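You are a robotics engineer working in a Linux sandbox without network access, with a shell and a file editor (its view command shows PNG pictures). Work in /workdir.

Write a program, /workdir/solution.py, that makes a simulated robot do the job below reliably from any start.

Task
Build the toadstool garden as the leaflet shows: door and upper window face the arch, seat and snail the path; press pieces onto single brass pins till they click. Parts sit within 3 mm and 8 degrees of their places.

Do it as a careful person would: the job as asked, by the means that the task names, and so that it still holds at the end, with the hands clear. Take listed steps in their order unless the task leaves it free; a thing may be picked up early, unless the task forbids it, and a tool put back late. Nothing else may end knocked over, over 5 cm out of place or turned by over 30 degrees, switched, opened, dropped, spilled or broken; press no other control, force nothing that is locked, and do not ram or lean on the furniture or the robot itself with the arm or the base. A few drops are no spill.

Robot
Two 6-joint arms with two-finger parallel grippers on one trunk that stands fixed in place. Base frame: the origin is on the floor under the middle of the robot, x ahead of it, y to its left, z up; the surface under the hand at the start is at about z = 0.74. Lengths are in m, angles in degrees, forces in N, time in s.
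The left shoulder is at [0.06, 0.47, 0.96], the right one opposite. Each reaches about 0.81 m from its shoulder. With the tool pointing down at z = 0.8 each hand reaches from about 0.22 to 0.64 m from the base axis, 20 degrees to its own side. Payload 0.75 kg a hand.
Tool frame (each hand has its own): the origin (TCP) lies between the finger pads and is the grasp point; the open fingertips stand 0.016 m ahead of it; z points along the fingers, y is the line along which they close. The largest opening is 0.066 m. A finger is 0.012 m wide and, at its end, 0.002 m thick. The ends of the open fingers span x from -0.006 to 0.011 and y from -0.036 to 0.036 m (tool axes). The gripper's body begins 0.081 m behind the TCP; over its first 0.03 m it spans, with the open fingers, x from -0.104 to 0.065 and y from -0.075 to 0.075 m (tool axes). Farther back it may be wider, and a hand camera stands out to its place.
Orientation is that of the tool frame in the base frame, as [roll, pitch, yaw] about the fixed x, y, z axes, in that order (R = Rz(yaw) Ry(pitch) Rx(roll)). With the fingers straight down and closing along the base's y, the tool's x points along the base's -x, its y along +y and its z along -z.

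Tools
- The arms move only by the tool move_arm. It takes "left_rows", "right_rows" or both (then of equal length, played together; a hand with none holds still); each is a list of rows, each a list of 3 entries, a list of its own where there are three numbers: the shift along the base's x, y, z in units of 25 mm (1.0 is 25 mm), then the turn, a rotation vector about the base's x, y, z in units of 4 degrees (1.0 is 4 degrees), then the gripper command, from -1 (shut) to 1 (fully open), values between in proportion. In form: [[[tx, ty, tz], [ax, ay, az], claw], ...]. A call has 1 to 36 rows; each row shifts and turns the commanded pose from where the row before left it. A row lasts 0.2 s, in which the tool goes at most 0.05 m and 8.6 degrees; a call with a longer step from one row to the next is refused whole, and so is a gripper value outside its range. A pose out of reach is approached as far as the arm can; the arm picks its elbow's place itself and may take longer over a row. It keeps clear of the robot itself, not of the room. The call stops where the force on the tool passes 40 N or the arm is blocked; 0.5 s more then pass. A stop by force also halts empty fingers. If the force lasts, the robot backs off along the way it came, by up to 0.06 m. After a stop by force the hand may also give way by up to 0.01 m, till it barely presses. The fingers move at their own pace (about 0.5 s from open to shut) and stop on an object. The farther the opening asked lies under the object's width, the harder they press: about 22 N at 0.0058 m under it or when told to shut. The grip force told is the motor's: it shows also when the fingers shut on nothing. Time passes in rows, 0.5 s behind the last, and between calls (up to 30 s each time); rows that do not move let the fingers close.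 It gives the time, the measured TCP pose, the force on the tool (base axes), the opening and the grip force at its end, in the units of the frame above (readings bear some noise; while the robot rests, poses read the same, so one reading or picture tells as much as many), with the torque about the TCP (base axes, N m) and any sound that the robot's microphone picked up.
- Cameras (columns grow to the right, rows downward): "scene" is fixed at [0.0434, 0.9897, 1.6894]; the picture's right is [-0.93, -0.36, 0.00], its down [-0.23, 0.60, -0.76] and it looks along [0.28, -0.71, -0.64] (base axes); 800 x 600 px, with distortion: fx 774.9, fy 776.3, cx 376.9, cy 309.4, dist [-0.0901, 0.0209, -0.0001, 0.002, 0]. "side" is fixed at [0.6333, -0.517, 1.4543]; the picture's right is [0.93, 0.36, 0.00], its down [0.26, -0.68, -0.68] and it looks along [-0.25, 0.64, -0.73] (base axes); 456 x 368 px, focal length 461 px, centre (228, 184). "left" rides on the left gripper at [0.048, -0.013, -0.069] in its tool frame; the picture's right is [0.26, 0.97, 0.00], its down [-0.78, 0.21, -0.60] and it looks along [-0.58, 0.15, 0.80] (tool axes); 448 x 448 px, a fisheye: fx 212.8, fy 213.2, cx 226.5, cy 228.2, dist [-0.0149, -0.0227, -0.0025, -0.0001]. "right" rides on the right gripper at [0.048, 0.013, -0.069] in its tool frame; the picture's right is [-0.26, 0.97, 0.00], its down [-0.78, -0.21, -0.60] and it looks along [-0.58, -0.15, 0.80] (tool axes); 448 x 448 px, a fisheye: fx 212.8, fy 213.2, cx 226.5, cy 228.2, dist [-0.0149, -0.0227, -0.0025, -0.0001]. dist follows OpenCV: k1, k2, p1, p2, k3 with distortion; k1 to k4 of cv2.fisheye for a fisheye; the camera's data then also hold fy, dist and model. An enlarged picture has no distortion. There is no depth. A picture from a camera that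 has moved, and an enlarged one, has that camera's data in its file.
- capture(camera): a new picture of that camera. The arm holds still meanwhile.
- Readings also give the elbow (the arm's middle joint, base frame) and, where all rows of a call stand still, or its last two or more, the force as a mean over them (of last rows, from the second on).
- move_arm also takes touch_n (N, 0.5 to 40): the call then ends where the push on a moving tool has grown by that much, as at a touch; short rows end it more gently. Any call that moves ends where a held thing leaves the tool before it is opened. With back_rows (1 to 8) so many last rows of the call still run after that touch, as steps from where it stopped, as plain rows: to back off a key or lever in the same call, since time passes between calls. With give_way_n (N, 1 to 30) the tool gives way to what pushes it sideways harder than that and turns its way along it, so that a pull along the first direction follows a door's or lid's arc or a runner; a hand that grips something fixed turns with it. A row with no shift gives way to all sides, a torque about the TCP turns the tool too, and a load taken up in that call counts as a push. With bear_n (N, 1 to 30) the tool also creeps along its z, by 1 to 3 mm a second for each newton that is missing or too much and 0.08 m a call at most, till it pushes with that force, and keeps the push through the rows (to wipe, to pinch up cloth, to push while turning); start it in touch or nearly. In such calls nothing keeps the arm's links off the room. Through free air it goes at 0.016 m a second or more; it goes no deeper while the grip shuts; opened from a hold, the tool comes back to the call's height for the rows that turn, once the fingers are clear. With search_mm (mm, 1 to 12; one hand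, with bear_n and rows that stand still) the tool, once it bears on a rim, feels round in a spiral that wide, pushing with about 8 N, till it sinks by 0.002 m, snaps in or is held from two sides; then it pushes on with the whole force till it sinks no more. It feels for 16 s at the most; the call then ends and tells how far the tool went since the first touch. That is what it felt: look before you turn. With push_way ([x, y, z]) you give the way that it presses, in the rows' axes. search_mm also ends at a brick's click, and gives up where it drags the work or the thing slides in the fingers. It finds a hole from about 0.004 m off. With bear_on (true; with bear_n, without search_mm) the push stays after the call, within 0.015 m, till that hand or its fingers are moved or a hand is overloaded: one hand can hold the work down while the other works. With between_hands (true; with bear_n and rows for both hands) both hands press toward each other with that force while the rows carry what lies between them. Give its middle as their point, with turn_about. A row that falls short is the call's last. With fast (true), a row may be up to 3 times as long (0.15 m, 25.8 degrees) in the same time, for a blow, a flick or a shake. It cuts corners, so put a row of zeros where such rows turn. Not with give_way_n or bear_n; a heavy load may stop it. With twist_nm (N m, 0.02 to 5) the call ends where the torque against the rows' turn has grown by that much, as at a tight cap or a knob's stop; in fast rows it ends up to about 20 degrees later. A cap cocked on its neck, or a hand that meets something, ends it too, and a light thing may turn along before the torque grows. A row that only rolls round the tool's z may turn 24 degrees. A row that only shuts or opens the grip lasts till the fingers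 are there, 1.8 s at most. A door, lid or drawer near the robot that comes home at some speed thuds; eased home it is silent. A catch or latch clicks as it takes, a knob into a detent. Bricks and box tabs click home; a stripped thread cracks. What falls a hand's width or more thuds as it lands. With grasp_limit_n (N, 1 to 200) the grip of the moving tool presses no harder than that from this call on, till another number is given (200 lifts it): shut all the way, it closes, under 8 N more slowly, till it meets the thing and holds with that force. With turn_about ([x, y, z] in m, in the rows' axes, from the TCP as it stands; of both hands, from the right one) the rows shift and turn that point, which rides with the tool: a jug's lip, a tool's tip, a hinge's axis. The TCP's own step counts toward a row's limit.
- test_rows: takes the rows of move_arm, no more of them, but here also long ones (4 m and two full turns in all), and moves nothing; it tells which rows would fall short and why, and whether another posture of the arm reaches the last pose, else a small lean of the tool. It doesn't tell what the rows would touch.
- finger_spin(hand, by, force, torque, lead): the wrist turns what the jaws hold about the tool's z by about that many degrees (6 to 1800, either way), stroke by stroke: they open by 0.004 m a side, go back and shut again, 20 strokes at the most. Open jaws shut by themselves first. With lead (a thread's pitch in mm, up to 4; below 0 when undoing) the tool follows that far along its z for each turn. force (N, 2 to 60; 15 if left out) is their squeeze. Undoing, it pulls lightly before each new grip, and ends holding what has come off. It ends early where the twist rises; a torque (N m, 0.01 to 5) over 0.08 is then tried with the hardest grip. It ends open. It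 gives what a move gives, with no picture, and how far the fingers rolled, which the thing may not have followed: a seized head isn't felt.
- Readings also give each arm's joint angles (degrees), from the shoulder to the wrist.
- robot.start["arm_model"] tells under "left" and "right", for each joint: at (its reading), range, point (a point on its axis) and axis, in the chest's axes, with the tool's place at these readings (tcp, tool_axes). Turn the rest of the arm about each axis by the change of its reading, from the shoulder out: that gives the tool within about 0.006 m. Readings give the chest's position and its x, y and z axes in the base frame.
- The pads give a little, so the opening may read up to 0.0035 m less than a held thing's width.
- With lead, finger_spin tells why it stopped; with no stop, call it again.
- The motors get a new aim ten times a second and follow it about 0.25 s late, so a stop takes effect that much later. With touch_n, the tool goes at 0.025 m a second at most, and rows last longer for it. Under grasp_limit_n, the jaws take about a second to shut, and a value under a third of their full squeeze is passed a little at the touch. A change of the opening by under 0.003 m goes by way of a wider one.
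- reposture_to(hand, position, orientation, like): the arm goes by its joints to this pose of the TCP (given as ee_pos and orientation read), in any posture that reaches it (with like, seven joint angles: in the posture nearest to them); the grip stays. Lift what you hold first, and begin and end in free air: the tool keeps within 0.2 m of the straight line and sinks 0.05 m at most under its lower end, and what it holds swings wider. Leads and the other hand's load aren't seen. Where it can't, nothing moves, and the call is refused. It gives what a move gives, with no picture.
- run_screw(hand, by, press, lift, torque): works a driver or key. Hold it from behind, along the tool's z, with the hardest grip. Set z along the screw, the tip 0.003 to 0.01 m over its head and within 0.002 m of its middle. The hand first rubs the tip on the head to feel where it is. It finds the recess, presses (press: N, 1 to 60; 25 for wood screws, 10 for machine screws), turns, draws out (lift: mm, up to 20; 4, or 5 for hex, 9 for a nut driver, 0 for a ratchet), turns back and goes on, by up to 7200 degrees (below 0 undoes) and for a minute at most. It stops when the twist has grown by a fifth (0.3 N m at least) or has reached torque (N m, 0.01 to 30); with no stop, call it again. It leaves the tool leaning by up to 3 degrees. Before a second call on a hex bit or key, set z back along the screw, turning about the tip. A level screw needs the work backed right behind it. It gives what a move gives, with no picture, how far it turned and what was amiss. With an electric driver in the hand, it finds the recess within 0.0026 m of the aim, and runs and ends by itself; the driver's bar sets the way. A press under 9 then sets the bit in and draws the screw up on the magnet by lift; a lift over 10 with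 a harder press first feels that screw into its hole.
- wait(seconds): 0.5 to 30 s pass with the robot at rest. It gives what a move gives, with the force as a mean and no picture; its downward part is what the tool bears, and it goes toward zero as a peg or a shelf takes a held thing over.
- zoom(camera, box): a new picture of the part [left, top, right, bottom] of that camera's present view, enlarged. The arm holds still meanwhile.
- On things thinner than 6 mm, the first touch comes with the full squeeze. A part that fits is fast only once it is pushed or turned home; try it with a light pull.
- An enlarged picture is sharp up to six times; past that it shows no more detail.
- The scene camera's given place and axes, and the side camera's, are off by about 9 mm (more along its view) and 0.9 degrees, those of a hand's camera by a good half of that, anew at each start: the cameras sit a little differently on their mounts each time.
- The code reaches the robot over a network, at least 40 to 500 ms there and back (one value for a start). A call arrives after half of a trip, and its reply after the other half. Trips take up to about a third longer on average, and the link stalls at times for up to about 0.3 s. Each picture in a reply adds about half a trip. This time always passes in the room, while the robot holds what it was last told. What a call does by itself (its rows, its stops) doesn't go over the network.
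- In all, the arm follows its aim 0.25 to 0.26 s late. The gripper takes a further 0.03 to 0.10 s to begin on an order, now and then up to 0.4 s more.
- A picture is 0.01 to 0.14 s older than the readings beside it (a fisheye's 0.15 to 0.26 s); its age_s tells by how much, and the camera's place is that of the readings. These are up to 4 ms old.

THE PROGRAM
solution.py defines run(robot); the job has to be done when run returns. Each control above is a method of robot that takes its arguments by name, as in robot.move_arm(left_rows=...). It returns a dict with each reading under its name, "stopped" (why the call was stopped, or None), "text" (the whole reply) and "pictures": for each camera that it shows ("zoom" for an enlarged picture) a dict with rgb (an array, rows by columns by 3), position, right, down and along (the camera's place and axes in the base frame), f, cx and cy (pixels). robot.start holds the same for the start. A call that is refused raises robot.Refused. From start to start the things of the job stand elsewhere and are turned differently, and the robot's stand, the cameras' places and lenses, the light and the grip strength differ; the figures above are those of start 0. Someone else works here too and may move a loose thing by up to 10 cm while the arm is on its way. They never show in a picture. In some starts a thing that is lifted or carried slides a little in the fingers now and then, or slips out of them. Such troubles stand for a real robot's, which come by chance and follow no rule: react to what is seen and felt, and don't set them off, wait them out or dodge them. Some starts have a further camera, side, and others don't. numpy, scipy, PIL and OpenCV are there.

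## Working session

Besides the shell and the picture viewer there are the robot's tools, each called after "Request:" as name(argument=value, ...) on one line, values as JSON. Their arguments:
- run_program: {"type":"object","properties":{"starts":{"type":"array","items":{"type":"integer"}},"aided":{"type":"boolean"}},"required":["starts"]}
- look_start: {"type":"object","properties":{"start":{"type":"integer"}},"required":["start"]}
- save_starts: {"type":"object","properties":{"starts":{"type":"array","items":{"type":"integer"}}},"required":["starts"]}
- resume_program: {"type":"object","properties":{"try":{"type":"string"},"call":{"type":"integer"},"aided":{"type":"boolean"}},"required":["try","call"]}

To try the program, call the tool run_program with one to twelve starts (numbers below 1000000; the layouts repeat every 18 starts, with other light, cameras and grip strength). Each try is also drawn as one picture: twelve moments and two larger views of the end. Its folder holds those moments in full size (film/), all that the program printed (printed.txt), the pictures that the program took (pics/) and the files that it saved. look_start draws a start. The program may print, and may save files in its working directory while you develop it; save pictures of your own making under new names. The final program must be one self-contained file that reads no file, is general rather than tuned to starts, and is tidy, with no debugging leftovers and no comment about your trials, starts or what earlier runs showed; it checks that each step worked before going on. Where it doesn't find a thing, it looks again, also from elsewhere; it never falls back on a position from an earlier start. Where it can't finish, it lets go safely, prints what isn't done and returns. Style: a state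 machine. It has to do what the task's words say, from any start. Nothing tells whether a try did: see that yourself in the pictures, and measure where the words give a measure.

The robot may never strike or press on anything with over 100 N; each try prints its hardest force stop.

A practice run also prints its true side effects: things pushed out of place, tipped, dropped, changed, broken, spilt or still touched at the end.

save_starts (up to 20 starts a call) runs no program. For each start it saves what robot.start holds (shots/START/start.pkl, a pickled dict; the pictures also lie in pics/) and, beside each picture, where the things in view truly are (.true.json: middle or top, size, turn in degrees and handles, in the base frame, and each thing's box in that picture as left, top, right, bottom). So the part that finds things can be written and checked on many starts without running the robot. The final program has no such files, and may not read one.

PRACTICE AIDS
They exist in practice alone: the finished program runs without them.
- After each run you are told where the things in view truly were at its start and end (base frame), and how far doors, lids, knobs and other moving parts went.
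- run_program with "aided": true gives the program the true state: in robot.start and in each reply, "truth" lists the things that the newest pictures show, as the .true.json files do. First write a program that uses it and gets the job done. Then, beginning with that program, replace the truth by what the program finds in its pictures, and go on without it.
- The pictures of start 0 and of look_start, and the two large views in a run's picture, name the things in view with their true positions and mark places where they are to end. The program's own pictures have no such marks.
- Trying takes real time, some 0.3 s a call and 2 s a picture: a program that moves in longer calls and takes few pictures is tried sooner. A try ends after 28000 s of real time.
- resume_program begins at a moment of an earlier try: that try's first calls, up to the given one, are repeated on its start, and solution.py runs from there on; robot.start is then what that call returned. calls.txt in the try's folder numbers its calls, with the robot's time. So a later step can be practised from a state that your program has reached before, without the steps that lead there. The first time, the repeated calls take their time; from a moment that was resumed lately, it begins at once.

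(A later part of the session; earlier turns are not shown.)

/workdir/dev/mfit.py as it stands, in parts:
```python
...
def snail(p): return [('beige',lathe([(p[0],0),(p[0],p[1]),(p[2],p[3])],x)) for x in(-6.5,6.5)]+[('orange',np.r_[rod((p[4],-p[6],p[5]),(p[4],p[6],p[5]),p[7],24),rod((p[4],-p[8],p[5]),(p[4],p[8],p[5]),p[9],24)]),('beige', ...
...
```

View /workdir/dev/v.png

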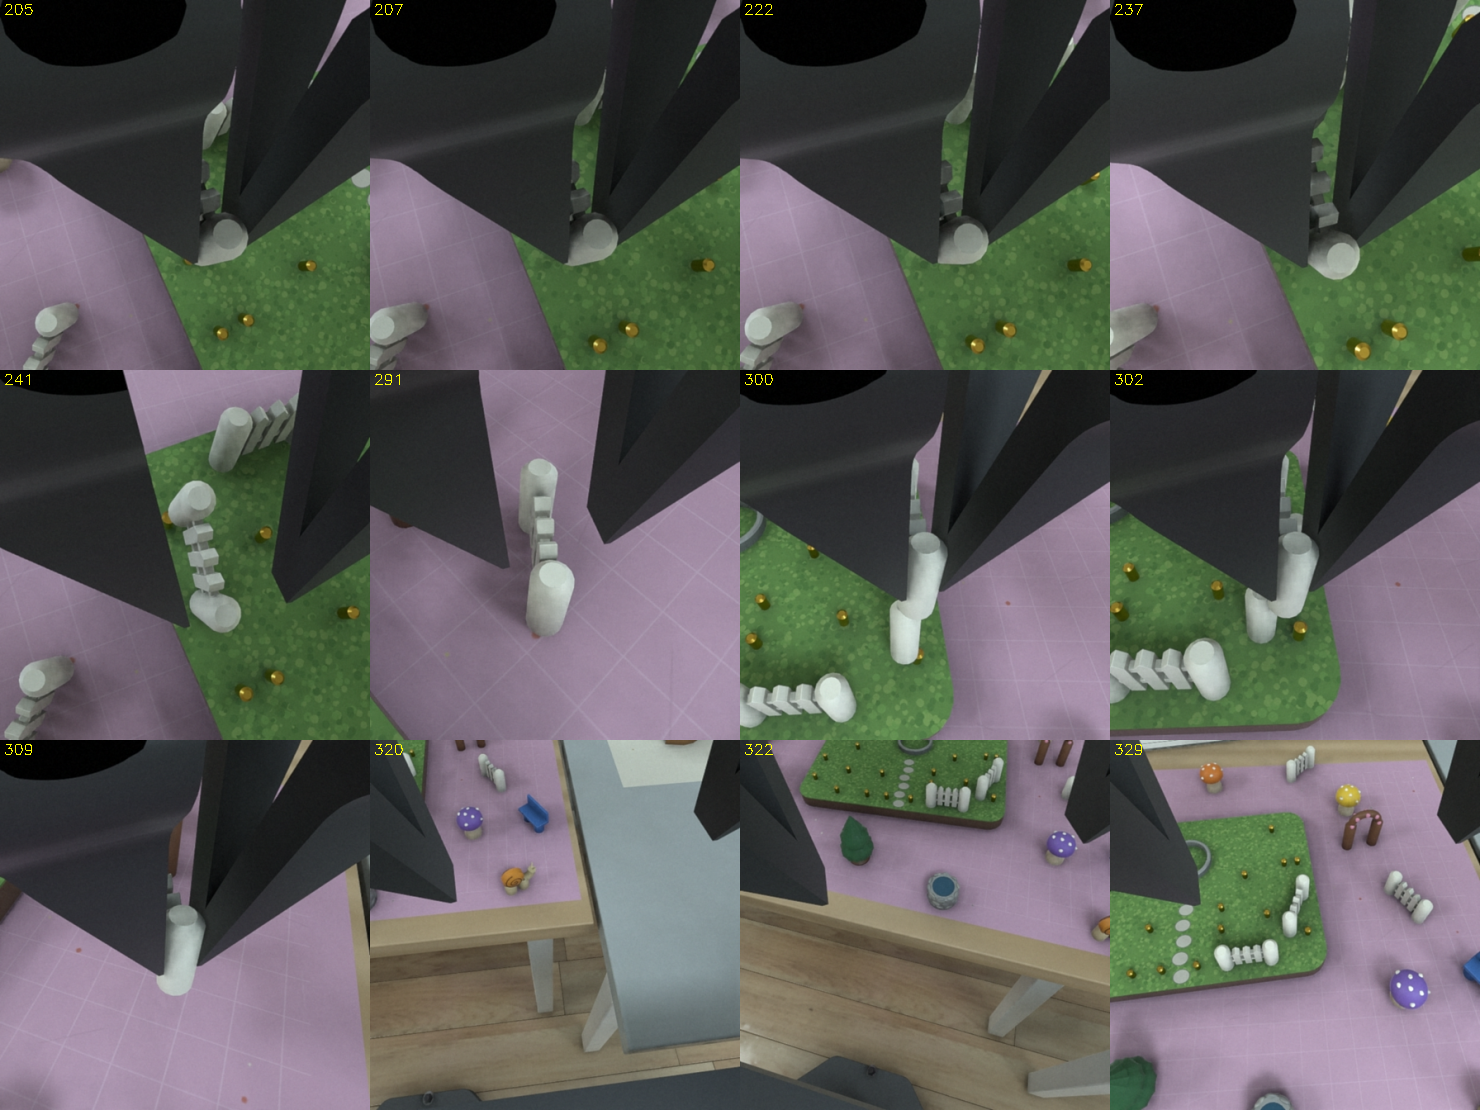

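```bash
cd /workdir && python - <<'EOF'
import cv2,numpy as np
ims=[]
for d,n in [(142,401),(142,416),(142,418),(142,398),(145,307),(145,370),(145,428),(145,485),(145,541),(145,550),(145,332),(145,334)]:
    im=cv2.resize(cv2.imread(f'runs/036_start{d}/pics/{n:03d}_zoom.png'),(370,370),interpolation=cv2.INTER_AREA)[::-1,::-1].copy(); cv2.putText(im,f'{d}:{n}',(3,14),0,0.5,(0,255,255),1); ims.append(im)
cv2.imwrite('/workdir/dev/v.png',np.vstack([np.hstack(ims[i:i+4]) for i in range(0,len(ims),4)]))
EOF
sed -n 1195,1563p solution.py
```

```text
@dataclass(eq=False)
class Piece:
    kind: Kind
    place: np.ndarray
    turn_seen: bool = True
    within_reach: bool = False      # known to be so even when the garden has grown
    detours: int = 0

    @property
    def core(self):
        return apply(self.place, self.kind.core)

    @property
    def fallen(self):
        return has_fallen(self.place)

    def covers(self, point):
        """Whether a point lies in the piece or close above or beside it."""
        return norm(apply(self.place, self.kind.skin[::8])[:, :2] - point[:2], axis=1).min() < 5 * MM


def find_pieces(pictures, kind, levels, count, known):
    """Up to count pieces of a kind that stand or lie on one of the levels and are not among the known ones."""
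    sure, doubtful = [], []

    def is_new(point):
        return len(sure) < count and not any(piece.covers(point) for piece in known + sure)

    for posture, level in itertools.product(kind.postures, levels):
        if len(sure) >= count:
            break
        colour, middle = (kind.flank, kind.waist) if has_fallen(posture) else (kind.colour, kind.core)
        height = level + apply(posture, middle)[2]
        for spot in filter(is_new, colour_spots(pictures, colour, kind.radius, height, 32)):
            views = best_views(pictures, np.r_[spot, height], 6 if kind in REVERSIBLE else 4)
            fit = examine(views, kind, upright(*spot, level) @ posture)
            piece = Piece(kind, fit.place, kind not in STOREYS)
            if fit.length > 40 and fit.support > 0.5 and is_new(piece.core):
                if fit.support > 0.68 + 0.1 * piece.fallen:
                    sure.append(piece)
                else:
                    doubtful.append((fit.support - 0.05 * piece.fallen, piece))
    for _, piece in sorted(doubtful, key=lambda rated: -rated[0]):
        if is_new(piece.core):
            sure.append(piece)
    return sure


# ---------------------------------------------------------------- room to move

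PASSING_HEIGHT = 18 * MM
FINGER_SKIN = skin([Solid("black", finger_points(0)[0])], 4 * MM)
HAND_SKIN = skin([Solid("black", box(*sides)) for sides in (
    ((-24, 24), (-75, 75), (-72, -100)),     # rail
    ((20, 65), (-32, 32), (-69, -100)),      # hand camera
    ((-110, -20), (-24, 24), (-92, -135)),   # housing on the other side
    ((-38, 38), (-35, 35), (-100, -235)))], 10 * MM)


def hand_points(opening):
    finger = FINGER_SKIN + (0, opening / 2, 0)
    return np.vstack([finger, finger * (1, -1, 1), HAND_SKIN])


def cells_of(points):
    columns, rows = np.clip(((points[:, :2] - CORNER) / CELL).round().astype(int), 0, np.subtract(CELLS, 1)).T
    return rows, columns


def heights_of(point_sets):
    heights = np.zeros(CELLS[::-1], np.float32)
    for points in point_sets:
        np.maximum.at(heights, cells_of(points), points[:, 2].astype(np.float32))
    return cv2.morphologyEx(heights, cv2.MORPH_CLOSE, np.ones((3, 3)))


def find_mat(pictures, table):
    """The cells of the table's map that the craft mat covers."""
    seen = np.max([on_level(picture, picture.likeness("mat"), table) for picture in pictures], 0) > 0.8
    seen = cv2.morphologyEx(seen.astype(np.uint8), cv2.MORPH_OPEN, np.ones((5, 5)))
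    outlines = cv2.findContours(seen, cv2.RETR_EXTERNAL, cv2.CHAIN_APPROX_SIMPLE)[0]
    if not outlines:
        raise Trouble("the mat was not seen")
    return cv2.fillConvexPoly(seen * 0, cv2.convexHull(max(outlines, key=cv2.contourArea)), 1) > 0


def carve_clutter(pictures, table, mat, known):
    """Heights of all that is neither table nor one of the known (shape, place) pairs.

    Space is free where enough pictures look through it onto the table, or into a known thing up to its far side.
    """
    edge = CORNER[1] + CELL * np.argmax(mat.sum(1) > 40)
    cells = CORNER + CELL * np.moveaxis(np.indices(CELLS[::-1])[::-1], 0, -1)
    levels = table + np.arange(0.005, 0.1, 0.01)
    votes = np.zeros((len(levels), *CELLS[::-1]), np.int16)
    for picture in pictures:
        eye, pixels = picture.place[:2, 3], np.moveaxis(np.indices(picture.size[::-1])[::-1], 0, -1)
        next_bench = picture.onto_level(pixels, table)[..., 1] < edge
        tops = [picture.likeness(colour) for colour in ("mat", "wood")]
        tops += [picture.likeness(colour) * next_bench for colour in ("grey", "black")]
        sight = (cv2.blur(np.max(tops, 0), (3, 3)) > 0.65).astype(np.float32)
        far_sides = [max(norm(apply(place, solid.points)[:, :2] - eye, axis=1).max() for solid in shape) + 0.012
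                     for shape, place in known]
        for far_side, (shape, place) in sorted(zip(far_sides, known), key=lambda pair: -pair[0]):
            if picture.holds(picture.project(place[:3, 3]), -150):
                sight[picture.cover(shape, place, 5)] = far_side
        sight = cv2.morphologyEx(sight, cv2.MORPH_CLOSE, np.ones((7, 7)))
        sight = np.where(sight > 0, sight, -1) * picture.open_view
        seen = np.array([on_level(picture, sight, level) for level in levels])
        votes += 3 * (seen > norm(cells - eye, axis=2)) - (seen < 0)
    solid = np.cumprod(votes <= 0, 0, np.uint8)
    heights = (solid[0] * (table + 0.005 + 0.01 * solid.sum(0))).astype(np.float32)
    return cv2.morphologyEx(heights, cv2.MORPH_OPEN, np.ones((3, 3)))


class Room:
    """The heights of all that stands on the table, grown by one margin after another.

    Of the clutter only an upper bound is known, so the hand may brush that bound if there is no other way.
    """

    def __init__(self, known, clutter, table, mat):
        self.table, self.mat = table, mat
        heights = np.maximum(known, clutter)
        self.certain = np.maximum(known, cv2.erode(clutter, np.ones((25, 25))))
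        layers = [heights]
        for k in range(7):
            layers.append(cv2.dilate(layers[-1], cv2.getStructuringElement(k % 2, (3, 3))) + 0.4 * CELL)
        self.heights, self.layers = heights, np.stack(layers, -1)
        self.skyline = cv2.dilate(np.maximum(heights, np.float32(table)), np.ones((25, 25))) + PASSING_HEIGHT

    def crowding(self, points):
        """A cost that grows as the points come near anything; infinite if they would hit it."""
        cells, levels = cells_of(points), points[:, 2]
        if levels.min() < self.table + 0.5 * MM or (levels <= self.certain[cells]).any():
            return math.inf
        within = levels[:, None] <= self.layers[cells]
        clearance = CELL * (np.sum(~within.any(0)) - 1)
        return (max(0.01 - clearance, 0) / 0.0033) ** 2 + 5 * within[:, 0].sum()

    def lift_needed(self, points):
        """How much the points must rise to pass over everything near them."""
        return np.max(self.skyline[cells_of(points)] - points[:, 2])

    def free_spots(self, radius):
        """(cost, point) of the roomiest place in each part of the mat and of the lawn."""
        spots = []
        for level, cost in ((self.table, 0), (self.table + LAWN_HEIGHT, 3)):
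            flat = self.mat & (np.abs(np.maximum(self.heights, self.table) - level) < 2 * MM)
            space = cv2.distanceTransform(flat.astype(np.uint8), cv2.DIST_L2, 3) * CELL - radius
            for x, y in itertools.product(np.arange(0.28, 0.6, 0.08), np.arange(-0.36, 0.32, 0.08)):
                points = box(np.linspace(x, x + 0.075, 16), np.linspace(y, y + 0.075, 16), (level,))
                spaces = space[cells_of(points)]
                if spaces.max() > 7 * MM:
                    spots.append((cost + (12 * MM / spaces.max()) ** 2, points[spaces.argmax()]))
        return sorted(spots, key=lambda spot: spot[0])


# ---------------------------------------------------------------- choosing grasps

TILTS = (0, 10, 20, 30, 40, 46, 49, 52, 55, 58)
FALLEN_TILTS = (*range(30, 60, 4), 70, 90, 110, *range(118, 150, 4))     # from a fallen piece's own axis
TILT_RANGE = (-47 * DEG, 59 * DEG)
PICK_MARGIN, DROP_MARGIN = 4.5 * MM, 2.5 * MM     # between the open fingers and the piece


def hand_at(spot, heading, tilt):
    return pose(spot, hand_axes(heading * DEG, tilt * DEG)) @ pose(-PAD)


class Stance:
    """A pose of the hand in a piece's frame; its tilt, and the piece's width between the fingers, in this posture."""

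    def __init__(self, kind, tool, posture=np.eye(4)):
        level = posture @ tool
        self.tool, self.tilt = tool, math.atan2(-level[2, 0], -level[2, 2])
        heading = math.atan2(-level[0, 1], level[1, 1]) + math.pi * (self.tilt < -DEG)
        ahead, across, up = ((apply(posture, kind.skin[::3]) - apply(level, PAD)) @ rot((0, 0, heading))).T
        between = (up > -9 * MM) & (ahead < 11 * MM + max(0.4 - math.tan(abs(self.tilt)), 0) * up)
        self.span = 2 * np.abs(across[between]).max(initial=0)

    @property
    def possible(self):
        return TILT_RANGE[0] < self.tilt < TILT_RANGE[1]

    def opening(self, margin):
        return min(self.span + 2 * margin, FULL_OPENING)

    def shifted(self, tool):
        stance = copy.copy(self)
        stance.tool = tool
        return stance


@dataclass(eq=False)
class Grasp:
    arm: Arm
    spot: np.ndarray
    width: float
    before: Stance      # as the fingers come down
    after: Stance       # once they have shut
    cost: float


@functools.cache
def grasps_of(kind, arms):
    grasps = []
    for grip in kind.grips:
        spot = np.multiply(grip.spot, MM)
        for heading, skew, tilt in itertools.product(grip.headings, np.arange(-grip.skew, grip.skew + 1, 12), TILTS):
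            rest = np.clip(skew, -grip.rest, grip.rest)
            before, after = (Stance(kind, hand_at(spot, heading + off, tilt)) for off in (skew, rest))
            cost = grip.cost + ((tilt - 10) / 25) ** 2 + (skew / 14) ** 2 + ((skew - rest) / 14) ** 2
            grasps += [Grasp(arm, spot, grip.width * MM, before, after, cost) for arm in arms]
    return grasps


def grasps_along(kind, place, arms):
    """Grasps on a fallen piece, with a finger on either side of its axis."""
    grasps, up = [], place[2, :3]
    for grip, heading, sign, tilt in itertools.product(kind.grips, ACROSS, (1, -1), FALLEN_TILTS):
        spot = np.multiply(grip.spot, MM)
        spot += up * max((kind.skin @ up).min() + 9 * MM - spot @ up, 0)
        after = Stance(kind, hand_at(spot, heading, sign * tilt), place)
        for skew in range(-40, 41, 20) if heading in grip.headings and after.possible else ():
            before = Stance(kind, pose(spot, rot(up * skew * DEG)) @ pose(-spot) @ after.tool, place)
            cost = grip.cost + (after.tilt / (30 * DEG)) ** 2 + (skew / 8) ** 2
            grasps += [Grasp(arm, spot, grip.width * MM, before, after, cost) for arm in arms]
    return grasps


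@dataclass
class Move:
    """One way to pick a piece up and put it down."""
    cost: float = math.inf
    grasp: Grasp = None
    place: np.ndarray = None
    piece: Piece = None
    slot: Slot = None
    own: np.ndarray = None      # the place on the base, if the move ends there


def cheapest(moves):
    return min(moves, key=lambda move: move.cost, default=Move())


class Planner:
    """Rates ways to move one piece by how easily the arms reach and how much room the hand has."""

    def __init__(self, room, arms, piece, picks=None):
        self.room, self.piece, self.known = room, piece, {}
        self.turn_matters = piece.kind.period_at(piece.place) > 0
        self.grasps = grasps_along(piece.kind, piece.place, arms) if piece.fallen else grasps_of(piece.kind, arms)
        self.picks = self.picks_at(piece.place, self.grasps) if picks is None else picks

    def rate(self, arm, stance, place, margin):
        tool, opening = place @ stance.tool, stance.opening(margin)
        key = arm, round(opening, 3), (tool.round(4) + 0.0).tobytes()
            self.known[key] = self.rate_pose(arm, tool, opening)

    def rate_pose(self, arm, tool, opening):
        stretch = max(arm.stretch(tool), arm.stretch(raised(tool, 0.03)))
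        if stretch > LONGEST_REACH or not arm.reaches(tool, LONGEST_REACH):
            return math.inf
        joints = arm.inverse(tool)
        return (self.room.crowding(apply(tool, hand_points(opening)))
                + (max(stretch - 0.54, 0) / 0.035) ** 2 + (max(stretch - EASY_REACH, 0) / 0.003) ** 2
                + (max(30 * DEG - joints[4], 0) / (10 * DEG)) ** 2 + (joints[5] / (150 * DEG)) ** 2)

    def picks_at(self, place, grasps):
        """The grasps that can pick the piece up from this place, best first."""
        moves = [Move(grasp.cost + self.rate(grasp.arm, grasp.before, place, PICK_MARGIN), grasp) for grasp in grasps]
        return sorted((move for move in moves if move.cost < math.inf), key=lambda move: move.cost)

    def drop(self, grasp, places, cost=0.0):
        """The best of these places to put the piece down."""
        return cheapest(Move(cost + self.rate(grasp.arm, grasp.after, place, DROP_MARGIN), grasp, place, self.piece)
                        for place in places)

    def carry(self, picks, places, limit=math.inf):
        best = Move()
        for pick in picks:
            if pick.cost < min(best.cost, limit):
                best = cheapest([best, self.drop(pick.grasp, places, pick.cost)])
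        return best

    def direct(self, slot, goal):
        """The best way straight to the piece's place in the garden."""
        return replace(self.carry(self.picks, alike(slot.kind, goal)), slot=slot)

    def distinct(self, moves):
        """The possible moves, best first; for a round piece just one for each arm and tilt."""
        chosen = {}
        for move in sorted(moves, key=lambda move: move.cost):
            if move.cost < math.inf:
                grasp = move.grasp
                chosen.setdefault(grasp if self.turn_matters else (grasp.arm, round(grasp.after.tilt, 3)), move)
        return list(chosen.values())

    def to_spot(self, firsts, posture, wanted=lambda place: True, lasts=None):
        """The best way to a wanted free place, counting the best of the last moves, if any, from there on."""
        best = Move()
        for cost, spot in self.room.free_spots(norm(apply(posture, self.piece.kind.skin)[:, :2], axis=1).max()):
            turns = [upright(*spot, yaw * DEG) @ posture for yaw in range(0, 360, 20)]
            for places in [[place] for place in turns] if self.turn_matters else [turns]:
                move = self.carry(firsts, list(filter(wanted, places)), best.cost - cost)
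                move.cost += cost
                if move.cost < best.cost and lasts is not None:
                    move.cost += min((last.cost + self.rate(last.grasp.arm, last.grasp.before, place, PICK_MARGIN)
                                      for last in lasts if move.cost + last.cost < best.cost for place in places),
                                     default=math.inf)
                best = cheapest([best, move])
        return best

    def detour(self, goal=None, wanted=lambda place: True):
        """The best way to a wanted place on the table, and from there with a new grasp to the goal, if any."""
        kind, lasts = self.piece.kind, None
        if goal is not None:
            lasts = self.distinct(self.drop(grasp, alike(kind, goal), grasp.cost) for grasp in self.grasps)
        return self.to_spot(self.distinct(self.picks), kind.posture_near(self.piece.place), wanted, lasts)

    def stand_up(self):
        """The best way to stand a fallen piece on its foot, or to lay it where that is easier."""
        piece = self.piece
        grasps = [replace(grasp, after=Stance(piece.kind, grasp.after.tool))
                  for grasp in self.grasps if np.allclose(grasp.before.tool, grasp.after.tool)]
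        lasts = self.distinct(self.to_spot([Move(grasp.cost, grasp)], np.eye(4))
                              for grasp in grasps if grasp.after.possible)
        move = cheapest(replace(last, cost=last.cost + self.rate(last.grasp.arm, last.grasp.before, piece.place,
                                                                 PICK_MARGIN)) for last in lasts)
        aside = self.to_spot(self.picks, piece.kind.posture_near(piece.place), lasts=lasts)
        return aside if aside.cost + 5 + 10 * piece.detours < move.cost else move


def rocked(kind, place):
    """The pose that a leaning piece takes as it rocks about its lowest point till it rests."""
    points = apply(place, kind.skin)
    lowest = points[points[:, 2].argmin()]
    turn = Rotation.align_vectors([(0, 0, 1)], [place[:3, :3] @ kind.posture_near(place)[2, :3]])[0].as_matrix()
    return kind.resting(pose(lowest, turn) @ pose(-lowest) @ place, lowest[2])


def alike(kind, place):
    """All poses in which the piece looks as it does in this one."""
    return [place @ upright(0, 0, 0, yaw) for yaw in np.arange(0, 359 * DEG, kind.period or 15 * DEG)]


# ---------------------------------------------------------------- the job

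TABLE_HEIGHT = 0.74
# Calibration views: towards the shoulder, across, distance; then turn, slant, dip and roll in degrees.
CALIBRATION_VIEWS = [
    (0.03, 0.04, 0.2, 50, 30, 8, 0), (0.03, 0, 0.36, 20, 56, 10, 0), (0.03, 0.02, 0.2, 0, 52, 10, 0),
    (0.05, 0, 0.19, -45, 40, 14, 0), (0.03, -0.04, 0.22, -80, 25, 5, 0), (0.05, 0, 0.36, -15, 40, 14, 20),
    (0.05, 0, 0.19, 0, 15, 10, 30), (-0.03, 0, 0.2, 0, 30, 16, -30), (0.05, 0, 0.22, 85, 25, 8, 0)]
SURVEY_SPOTS = [(0.32, 0.3), (0.33, 0.1), (0.34, -0.08), (0.5, -0.14), (0.5, 0.14),
                (0.66, -0.06), (0.67, 0.1), (0.75, 0.31), (0.63, 0.29), (0.49, 0.33)]
# Where to aim beside a pin, try after try.
PROBES = np.array([(0, 0, 0), (0, 0, 0), (1.2, 0, 0), (-0.6, 1, 0), (-0.6, -1, 0)]) * MM
MOST_TROUBLES = 12
EMPTY = 1.5 * MM    # fingers that are nearer than this hold nothing
SURVEY_TURNS = (0, 40, -40)
ON_TABLE = np.array([20 * MM, 20 * MM, 1 * MM, 0.3 * DEG, 0.3 * DEG, 5 * DEG])
SEATED = np.array([1 * MM, 1 * MM, 2 * MM, 3 * DEG, 3 * DEG, 3 * DEG])
STACKED = np.array([1.5 * MM, 1.5 * MM, 0.5 * MM, 0.7 * DEG, 0.7 * DEG, 1 * DEG])
```

View /workdir/dev/v.png

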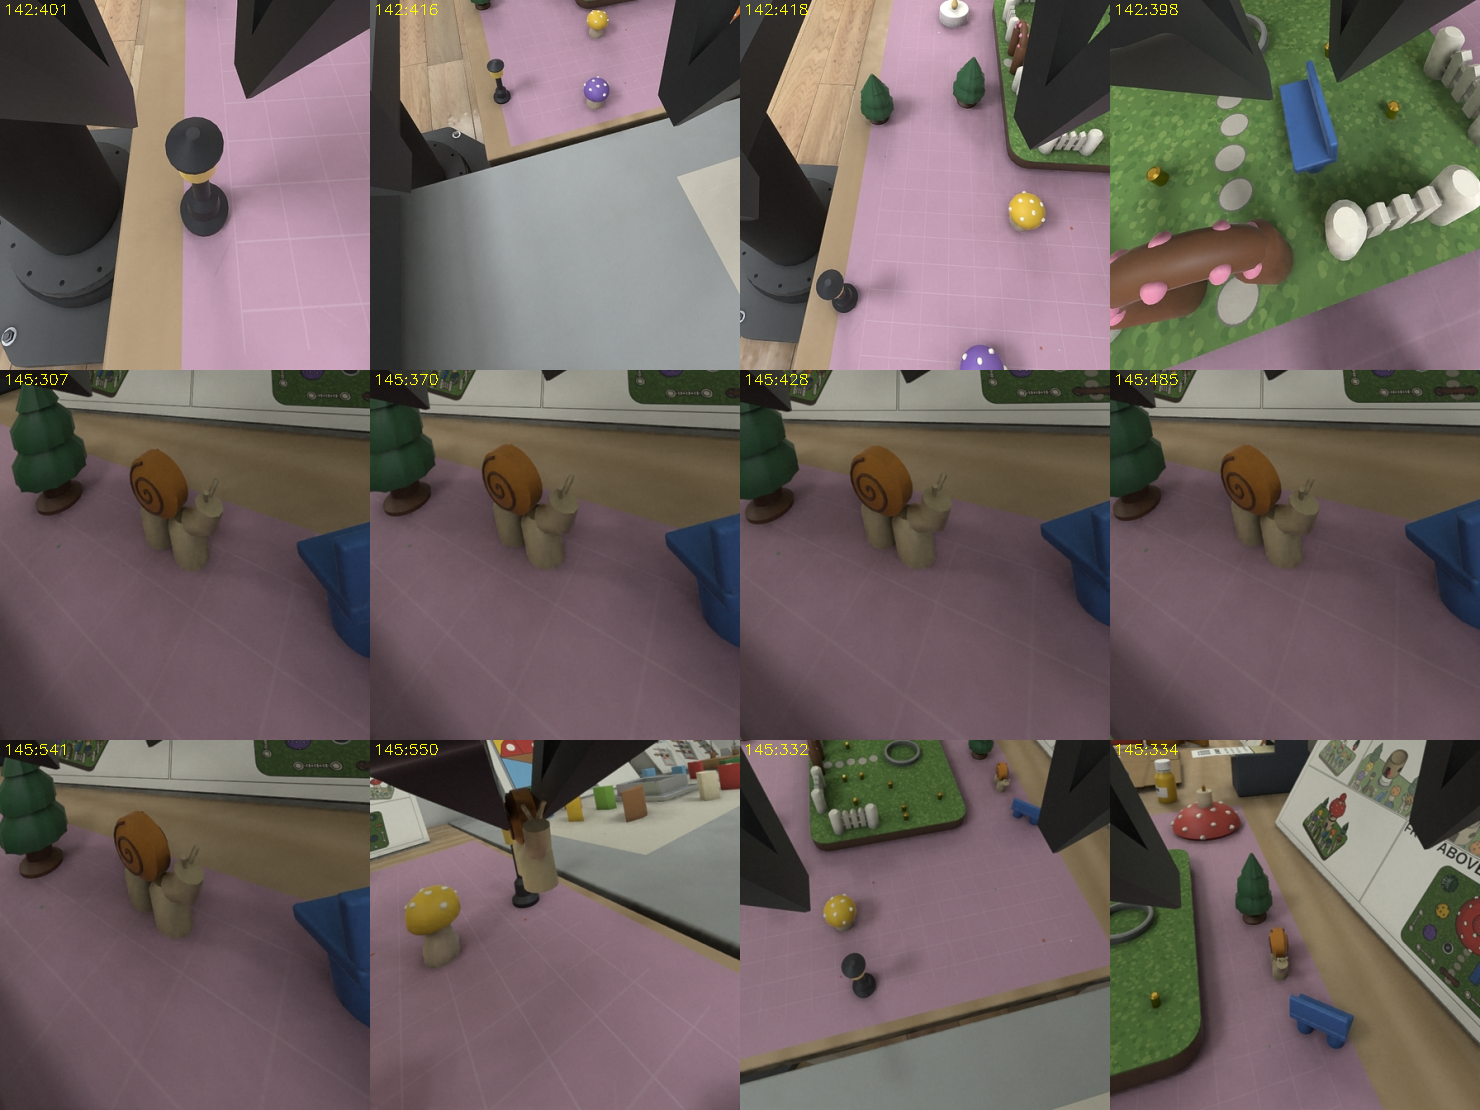

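```bash
cd /workdir
grep -l "missed the" runs/*/log.txt | head -20; for f in $(grep -l "missed the" runs/0[2-3]*/log.txt); do echo $f; grep -B3 "missed the" $f | cut -c1-220 | head -12; done; sed -n '/    def pick(self)/,/    def holding/p' src/k_job.py
```

```text
runs/015_start24/log.txt
runs/015_start25/log.txt
runs/015_start32/log.txt
runs/019_start49/log.txt
runs/019_start50/log.txt
runs/020_start45/log.txt
runs/023_start70/log.txt
runs/024_start73/log.txt
runs/024_start77/log.txt
runs/020_start45/log.txt
1100/711     steer [ 1.2 -0.4  2.4] [-0.4  0.2 -7.4] -> [ 0.6 -0.3  1.2] [-0.8 -0.4 -0.7]
1100/711   down [-0.6  0.1 -1.2  0.8  0.4  0.7]
1102/712   shut 45.6 11.8 [-1.6 -0.7 -1.3  0.7  0.6  0.5]
1103/713 TROUBLE the fingers missed the upper storey
runs/023_start70/log.txt
585/410     steer [-1.2  1.3 -3.2] [-0.8  2.6 -1.4] -> [ 0.3 -0.9  2.4] [-0.4 -0.3  0.8]
585/410   down [-0.2  0.8 -1.1  0.4  0.3 -0.8]
586/411   shut 16.3 11.8 [ 0.3  2.2 -4.1  0.3  0.3 -0.5]
587/412 TROUBLE the fingers missed the lamp
runs/024_start73/log.txt
484/278     steer [-1.2 -0.6 -2.7] [-0.8 -2.   1. ] -> [0.6 0.3 1.9] [0.2 0.1 1.3]
484/278   down [-0.7 -0.2 -1.2 -0.2 -0.1 -1.3]
486/279   shut 15.2 11.8 [-0.9 -0.1 -2.   0.2  0.  -1.6]
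487/280 TROUBLE the fingers missed the snail
--
897/499     steer [-0.2 -0.8 -1.6] [ 2.3 -3.7 -2. ] -> [-0.2 -0.8 -0.3] [ 0.4 -0.8 -0.2]
897/499   down [ 0.3  0.9  0.2 -0.4  0.8  0.2]
898/500   shut 4.9 11.8 [ 0.4  0.8 -0.9 -0.3  0.9  0.3]
900/501 TROUBLE the fingers missed the lamp
--
1004/552     steer [-1.   0.3 -1.2] [-1.3  0.1 -2.1] -> [-0.2  0.2  0.2] [ 0.1 -0.1 -0.5]
1004/552   down [ 0.2 -0.2 -0.2 -0.1  0.1  0.5]
runs/024_start77/log.txt
758/505     steer [ 0.4 -1.8 -0.6] [ 0.7 -1.6  0.2] -> [-0.   0.   0.4] [-0.4  0.  -0.7]
758/505   down [-0.  -0.2 -0.3  0.4 -0.   0.7]
759/506   shut 4.4 11.8 [ 0.2 -0.7 -0.2  0.2 -0.1  0.9]
760/507 TROUBLE the fingers missed the lamp
    def pick(self):
        arm, piece, grasp = self.arm, self.move.piece, self.move.grasp
        tool = piece.place @ grasp.before.tool
        if not arm.descend(tool, PAD, 1.2 * MM):
            raise Trouble("the hand does not get down to the " + piece.kind.name)
        log('  down', six(gap(tool, arm.tool)))  # DEV
        arm.set_fingers(0)
        log('  shut', arm.opening / MM, grasp.width / MM, six(gap(tool, arm.tool)))  # DEV
        if abs(arm.opening + MM - grasp.width) > 3 * MM:
            arm.set_fingers(grasp.before.opening(PICK_MARGIN))
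            raise Trouble("the fingers missed the " + piece.kind.name)
        self.held = inv(arm.tool) @ tool @ inv(grasp.after.tool)
        self.held[1, 3] -= apply(self.held, grasp.spot)[1]
        self.loose.remove(piece)
        piece.place = self.move.place
        self.tries = self.replans = self.fruitless = 0
        arm.clicked = False
        arm.slide(raised(arm.tool, 0.012))
        return self.carry

    def holding(self, place, height=0.0):
```

```bash
cd /workdir && cat dev/hooks.py | head -70; sed -n 1,50p dev/rv.py
```

```text
# ---------------------------------------------------------------- development hooks
import pickle, time, traceback, resource
np.set_printoptions(precision=1, suppress=True, linewidth=200)
DEVS = dict(robot=None, shots=0, job=None)
def log(*a):
    if DEVS['robot'] is not None:
        with open('log.txt', 'a') as f: print(f"{DEVS['robot'].clock:.0f}/{DEVS['robot'].calls}", *[round(float(x), 2) if isinstance(x, (float, np.floating)) else x for x in a], file=f)
def keep_shot(arm, reply):
    if DEVS['robot'] is None: return
    d = dict(reply['pictures']['zoom']); d['rgb'] = cv2.imencode('.jpg', d['rgb'], [1, 97, cv2.IMWRITE_JPEG_SAMPLING_FACTOR, cv2.IMWRITE_JPEG_SAMPLING_FACTOR_444])[1]
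    DEVS['shots'] += 1; log('   shot', DEVS['shots'] - 1)
    with open('shots.pkl', 'ab') as f: pickle.dump(dict(side=arm.side, data=d, q=arm.read_joints, opening=arm.opening, tool=arm.tool, mount=arm.mount, gain=arm.gain), f)
def keep(tag, *a):
    if DEVS['robot'] is None: return
    with open('keep.pkl', 'ab') as f: pickle.dump((tag, DEVS['shots'] - 1, a), f)
def heard(reply):
    lines = [l for l in reply['text'].split('\n') if l and not l.startswith(('left_', 'right_', 'clock', 'chest', 'left joints', 'right joints', 'stops so far'))]
    if lines or reply['stopped']: log('   !', reply['stopped'], lines)
class Rec:
    def __init__(s, robot): s._r = robot; s.start = robot.start; s.Refused = robot.Refused; s.clock = 0; s.calls = 0
    def __getattr__(s, name):
        def call(**kw):
            r = getattr(s._r, name)(**kw); s.clock = r.get('clock', s.clock); s.calls += 1
            with open('calls.pkl', 'ab') as f: pickle.dump((name, kw, {k: v for k, v in r.items() if k != 'pictures'}), f)
            return r
        return call
def six(step): return np.asarray(step) / ([MM] * 3 + [DEG] * 3)
plain_run = globals().get('run')
def run(robot):
    DEVS['robot'] = robot = Rec(robot); pickle.dump({k: v for k, v in robot.start.items() if k != 'pictures'} | {'pictures': {k: {a: b for a, b in v.items() if a != 'rgb'} for k, v in robot.start['pictures'].items()}}, open('start.pkl', 'wb'))
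    try: plain_run(robot)
    except Exception: log(traceback.format_exc()); print(traceback.format_exc()[-400:])
    print('cpu', round(time.process_time()), 'shots', DEVS['shots'], 'MB', resource.getrusage(0).ru_maxrss // 1000)

def topple_pieces(plan):
    """fault injection: drops the first piece of each listed kind, leaning, just after it was lifted"""
    import os
    start = int(os.getcwd().split('_start')[1]); todo = list(plan.get(start, ())); carry = Job.carry; rng = np.random.default_rng(start)
    globals()['MOST_TROUBLES'] = 20
    def dropping(self):
        name, arm = self.move.piece.kind.name, self.arm
        if name in todo and not self.replans:
            place = arm.tool @ self.held
            for _ in range(60):
                axis = place[:3, 0] * rng.choice((-1, 1)) if self.move.piece.kind.period in (math.pi, 2 * math.pi) and self.move.piece.kind not in STOREYS else rot((0, 0, rng.uniform(0, 7)))[0]
                angle = (42 if self.move.piece.kind.radius < 25 * MM and self.move.piece.kind not in (WELL, TEA_LIGHT, UPPER) else 72) * DEG
                pad = pose(apply(arm.tool, PAD)); tool = raised(pad @ pose(turn=rot(axis * angle)) @ inv(pad) @ arm.tool, 0.01)
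                for lift in (0, .01, .02, .03):
                    t = raised(tool, lift)
                    if arm.reaches(t) and self.room().crowding(apply(t, hand_points(arm.opening + 0.02))) < 8:
                        todo.remove(name); log('INJECT drop', name, lift); self.go(t)
                        arm.set_fingers(min(arm.opening + 0.02, FULL_OPENING)); arm.slide(arm.within_reach(raised(arm.tool, 0.05))); arm.set_fingers(0)
                        return carry(self)
        return carry(self)
    Job.carry = dropping

def misturn(plan):
    """fault injection: the survey gives a storey a wrong turn, once"""
    import os
    start = int(os.getcwd().split('_start')[1]); todo = dict(plan.get(start, {})); begin = Job.choose
    def choose(self):
        for piece in self.loose:
            if piece.kind.name in todo and len(self.built) >= 15 and piece.turn_seen:
                log('INJECT turn', piece.kind.name); piece.place = piece.place @ upright(0, 0, 0, todo.pop(piece.kind.name) * DEG)
        return begin(self)
    Job.choose = choose

def forget_piece(plan):
    """fault injection: one piece is ticked off without having been placed"""
"""run viewer: Run(n,start).pic(i), .sheet([...])"""
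from t1 import *
import glob,os
def stream(p):
    out=[]
    if not os.path.exists(p): return out
    with open(p,'rb') as f:
        while True:
            try: out.append(pickle.load(f))
            except EOFError: return out
K={k.name:k for k in KINDS}
class Run:
    def __init__(s,n,start=None):
        s.dir=glob.glob(f'/workdir/runs/{n:03d}_start{"*" if start is None else start}')[0]; s.shots=stream(s.dir+'/shots.pkl'); s.keep=stream(s.dir+'/keep.pkl'); s.start=pickle.load(open(s.dir+'/start.pkl','rb'))
        s.A={k:Arm(types.SimpleNamespace(start=s.start),k) for k in('left','right')}
        for t,i,a in s.keep:
            if t=='cal':
                s.base=a[0]
                for k,v in a[1].items(): s.A[k].offsets,s.A[k].mount,s.A[k].gain,s.A[k].root=v
    def pic(s,i):
        x=dict(s.shots[i])
        if int(s.dir.split('/')[-1][:3])<=32: x['gain']=(GRASS+12)/(GRASS/x['gain']+12)
        pass; d=dict(x['data']); d['rgb']=cv2.imdecode(d['rgb'],1)
        return Picture(d,x['tool']@x['mount'],x['gain'],[Solid('black',apply(inv(x['mount']),p*MM)/MM) for p in finger_points(x['opening'])])
    def image(s,i,size=300,crop=1.0):
        p=s.pic(i); sc=2; im=cv2.resize((255*np.clip(p.rgb/240,0,1)**0.8).astype(np.uint8),None,fx=sc,fy=sc,interpolation=cv2.INTER_CUBIC); c=np.array([448,448])
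        for t,j,a in s.keep:
            if j==i and len(a)==2 and isinstance(a[0],str):
                for q in ((trace(p,K[a[0]].shape,a[1],spacing=4).pixels+.5)*sc).astype(int): cv2.circle(im,tuple(q.tolist()),1 if crop<.7 else 2,(0,255,255),-1)
                c=(p.project(apply(a[1],(0,0,K[a[0]].height/2)))*sc).astype(int)
        h=int(448*crop); c=np.clip(c,h,896-h); im=cv2.resize(im[c[1]-h:c[1]+h,c[0]-h:c[0]+h],(size,size),interpolation=cv2.INTER_AREA)[::-1,::-1].copy()
        cv2.putText(im,str(i),(3,14),0,0.5,(255,255,0),1); return im
    def calls(s): return stream(s.dir+'/calls.pkl')
def sheet(n,start,idx,cols=5,size=300,crop=1.0):
    r=Run(n,start); show([r.image(i,size,crop) for i in idx],cols)
def job_at(r,k=0):
    """Job rebuilt as it was after its k-th survey"""
    t,i,a=[x for x in r.keep if x[0]=='survey'][k]
    j=Job.__new__(Job); j.__dict__.update(Job(types.SimpleNamespace(start=r.start)).__dict__); j.arms=tuple(r.A.values()); j.base=a[1]; j.table=a[1][2,3]-LAWN_HEIGHT
    j.loose=[Piece(K[n],p) for n,p in a[0]]; j.built={LEAFLET[n]:p for n,p in a[2].items()}; j.pics=[r.pic(n) for n in range(i-(19 if int(r.dir.split('/')[-1][:3])>19 else 17),i+1)]
    j.mat=find_mat(j.pics,j.table); j.clutter=carve_clutter(j.pics,j.table,j.mat,[(p.kind.shape,p.place) for p in j.pieces()]+[(PLINTH,j.base)]); return j
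def topview(j,clutter=True):
    W=[on_level(p,p.open_view.astype(np.float32),j.table) for p in j.pics]; im=sum(on_level(p,p.rgb,j.table)*w[...,None] for p,w in zip(j.pics,W))/(sum(W)[...,None]+1e-3)
    im=np.clip(im,0,255).astype(np.uint8); H=j.clutter; c=cv2.applyColorMap(np.clip((H-j.table)/0.2*255,0,255).astype(np.uint8),cv2.COLORMAP_JET)[...,::-1]; m=(H>j.table)&clutter
    im[m]=im[m]*0.55+c[m]*0.45; return im.transpose(1,0,2)[::-1,::-1].copy()
if __name__=='__main__':
    a=sys.argv; sheet(int(a[1]),int(a[2]),eval(a[3]),*[eval(x) for x in a[4:]])
```

```bash
cd /workdir && cp -r src backup/src_b && sed -n '/    def find_base/,/    def calibrate/p' src/k_job.py && sed -n '/    def choose/,/    def fetch_early/p' src/k_job.py && sed -n 1,12p dev/ed.py
```

```text
    def find_base(self):
        """Looks for the lawn and maps its grass."""
        height = TABLE_HEIGHT + LAWN_HEIGHT
        for x, y in ((0.47, 0.03), (0.47, -0.15), (0.47, 0.2), (0.33, 0), (0.62, 0)):
            point = np.array([x, y, height])
            self.use(self.nearest_arm(point))
            wide = self.look(point, 0.38, 34)
            for patch in green_patches(wide, height) if wide else ():
                if self.map_lawn(patch[:3, 3]):
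                    return self.calibrate
        raise Trouble("the garden base was not found")

    def whole_lawn(self, point):
        """A picture of the whole base, which also sets the camera's white balance."""
        picture = self.look(point, 0.32, 26)
        if picture is None or greenish(picture.rgb).mean() < 0.1:
            return None
        change = (GRASS + PEDESTAL) / (np.median(picture.rgb[greenish(picture.rgb)], 0) + PEDESTAL)
        self.arm.gain = self.arm.gain * change
        picture.rgb = balanced(picture.rgb, change)
        return picture

    def map_lawn(self, point):
        self.use(self.nearest_arm(point))
        picture = self.whole_lawn(point)
        for patch in green_patches(picture, point[2]) if picture else ():
            rough = fit_shape([picture], LAWN, patch, FREE, (24, 12, 6, 3)).place
            fit = max((fit_shape([picture], BASE, rough @ upright(0, 0, 0, yaw), FREE, (4, 3, 2, 2))
                       for yaw in (0, math.pi)), key=lambda fit: fit.support)
            log('ref', fit.support)  # DEV
            if fit.support > 0.55:
                self.lawn = Lawn(picture, fit.place)
                self.base = upright(*fit.place[:2, 3], point[2], yaw_of(fit.place))
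                return True
        return False

    def calibrate(self):
    def choose(self):
        """Chooses the next piece and the way to bring it to its place."""
        missing = [slot for slot in LEAFLET if slot not in self.built]
        if not missing:
            return self.finish if self.fruitless else self.inspect
        if self.begin(self.fetch_early()):
            return self.approach
        due = [slot for slot in missing if slot.step == missing[0].step]
        for kind in dict.fromkeys(slot.kind for slot in due):
            if self.begin(self.plan([slot for slot in due if slot.kind is kind])):
                return self.approach
        for piece in self.loose:
            if piece.fallen and any(slot.kind is piece.kind for slot in due):
                if self.begin(self.planner(piece).stand_up()):
                    return self.approach
        if self.fruitless and self.begin(self.make_room({slot.kind for slot in due})):
            return self.approach
        if self.fruitless > len(SURVEY_TURNS):
            return self.finish
        raise Trouble("no way was found to fetch the " + due[0].kind.name)

    def begin(self, move):
        """Makes a move the one under way, if it is possible."""
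        if move.cost == math.inf:
            return False
        self.move, move.own = move, inv(self.base) @ move.place
        self.use(move.grasp.arm)
        g = move.grasp; log('ITEM' if self.held is None else 'REPLAN', move.piece.kind.name, move.slot.spot if move.slot else f'aside {move.place[:2, 3] / MM}', 'from', move.piece.place[:2, 3] / MM, g.arm.side, g.spot / MM, 'tilt', g.after.tilt / DEG, 'cost', move.cost)  # DEV
        return True

    def plan(self, slots):
        """The best move straight to one of these slots, or to a spot from where it is easier."""
        planners = [self.planner(piece) for piece in self.loose if piece.kind is slots[0].kind and not piece.fallen]
        goals = [self.base @ slot.place for slot in slots]
        move = cheapest(planner.direct(slot, goal) for planner in planners if planner.piece.turn_seen
                        for slot, goal in zip(slots, goals))
        if move.cost > 9:
            for planner in planners:
                piece = planner.piece
                detour = planner.detour(goals[0], lambda place: piece.turn_seen or place[0, 1] > 0.85)
                if detour.cost + 5 + 2 * piece.detours ** 2 < move.cost:
                    move = detour
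        return move

    def fetch_early(self):
class Ed:
    def __init__(s,p): s.p='/workdir/'+p; s.s=open(s.p).read()
    def __enter__(s): return s
    def __call__(s,a,b):
        assert s.s.count(a)==1,(s.s.count(a),a); s.s=s.s.replace(a,b)
    def cut(s,a,b,new):
        i=s.s.index(a); j=len(s.s) if b is None else s.s.index(b,i); s.s=s.s[:i]+new+s.s[j:]
    def __exit__(s,t,*a):
        if t is None: open(s.p,'w').write(s.s)
```

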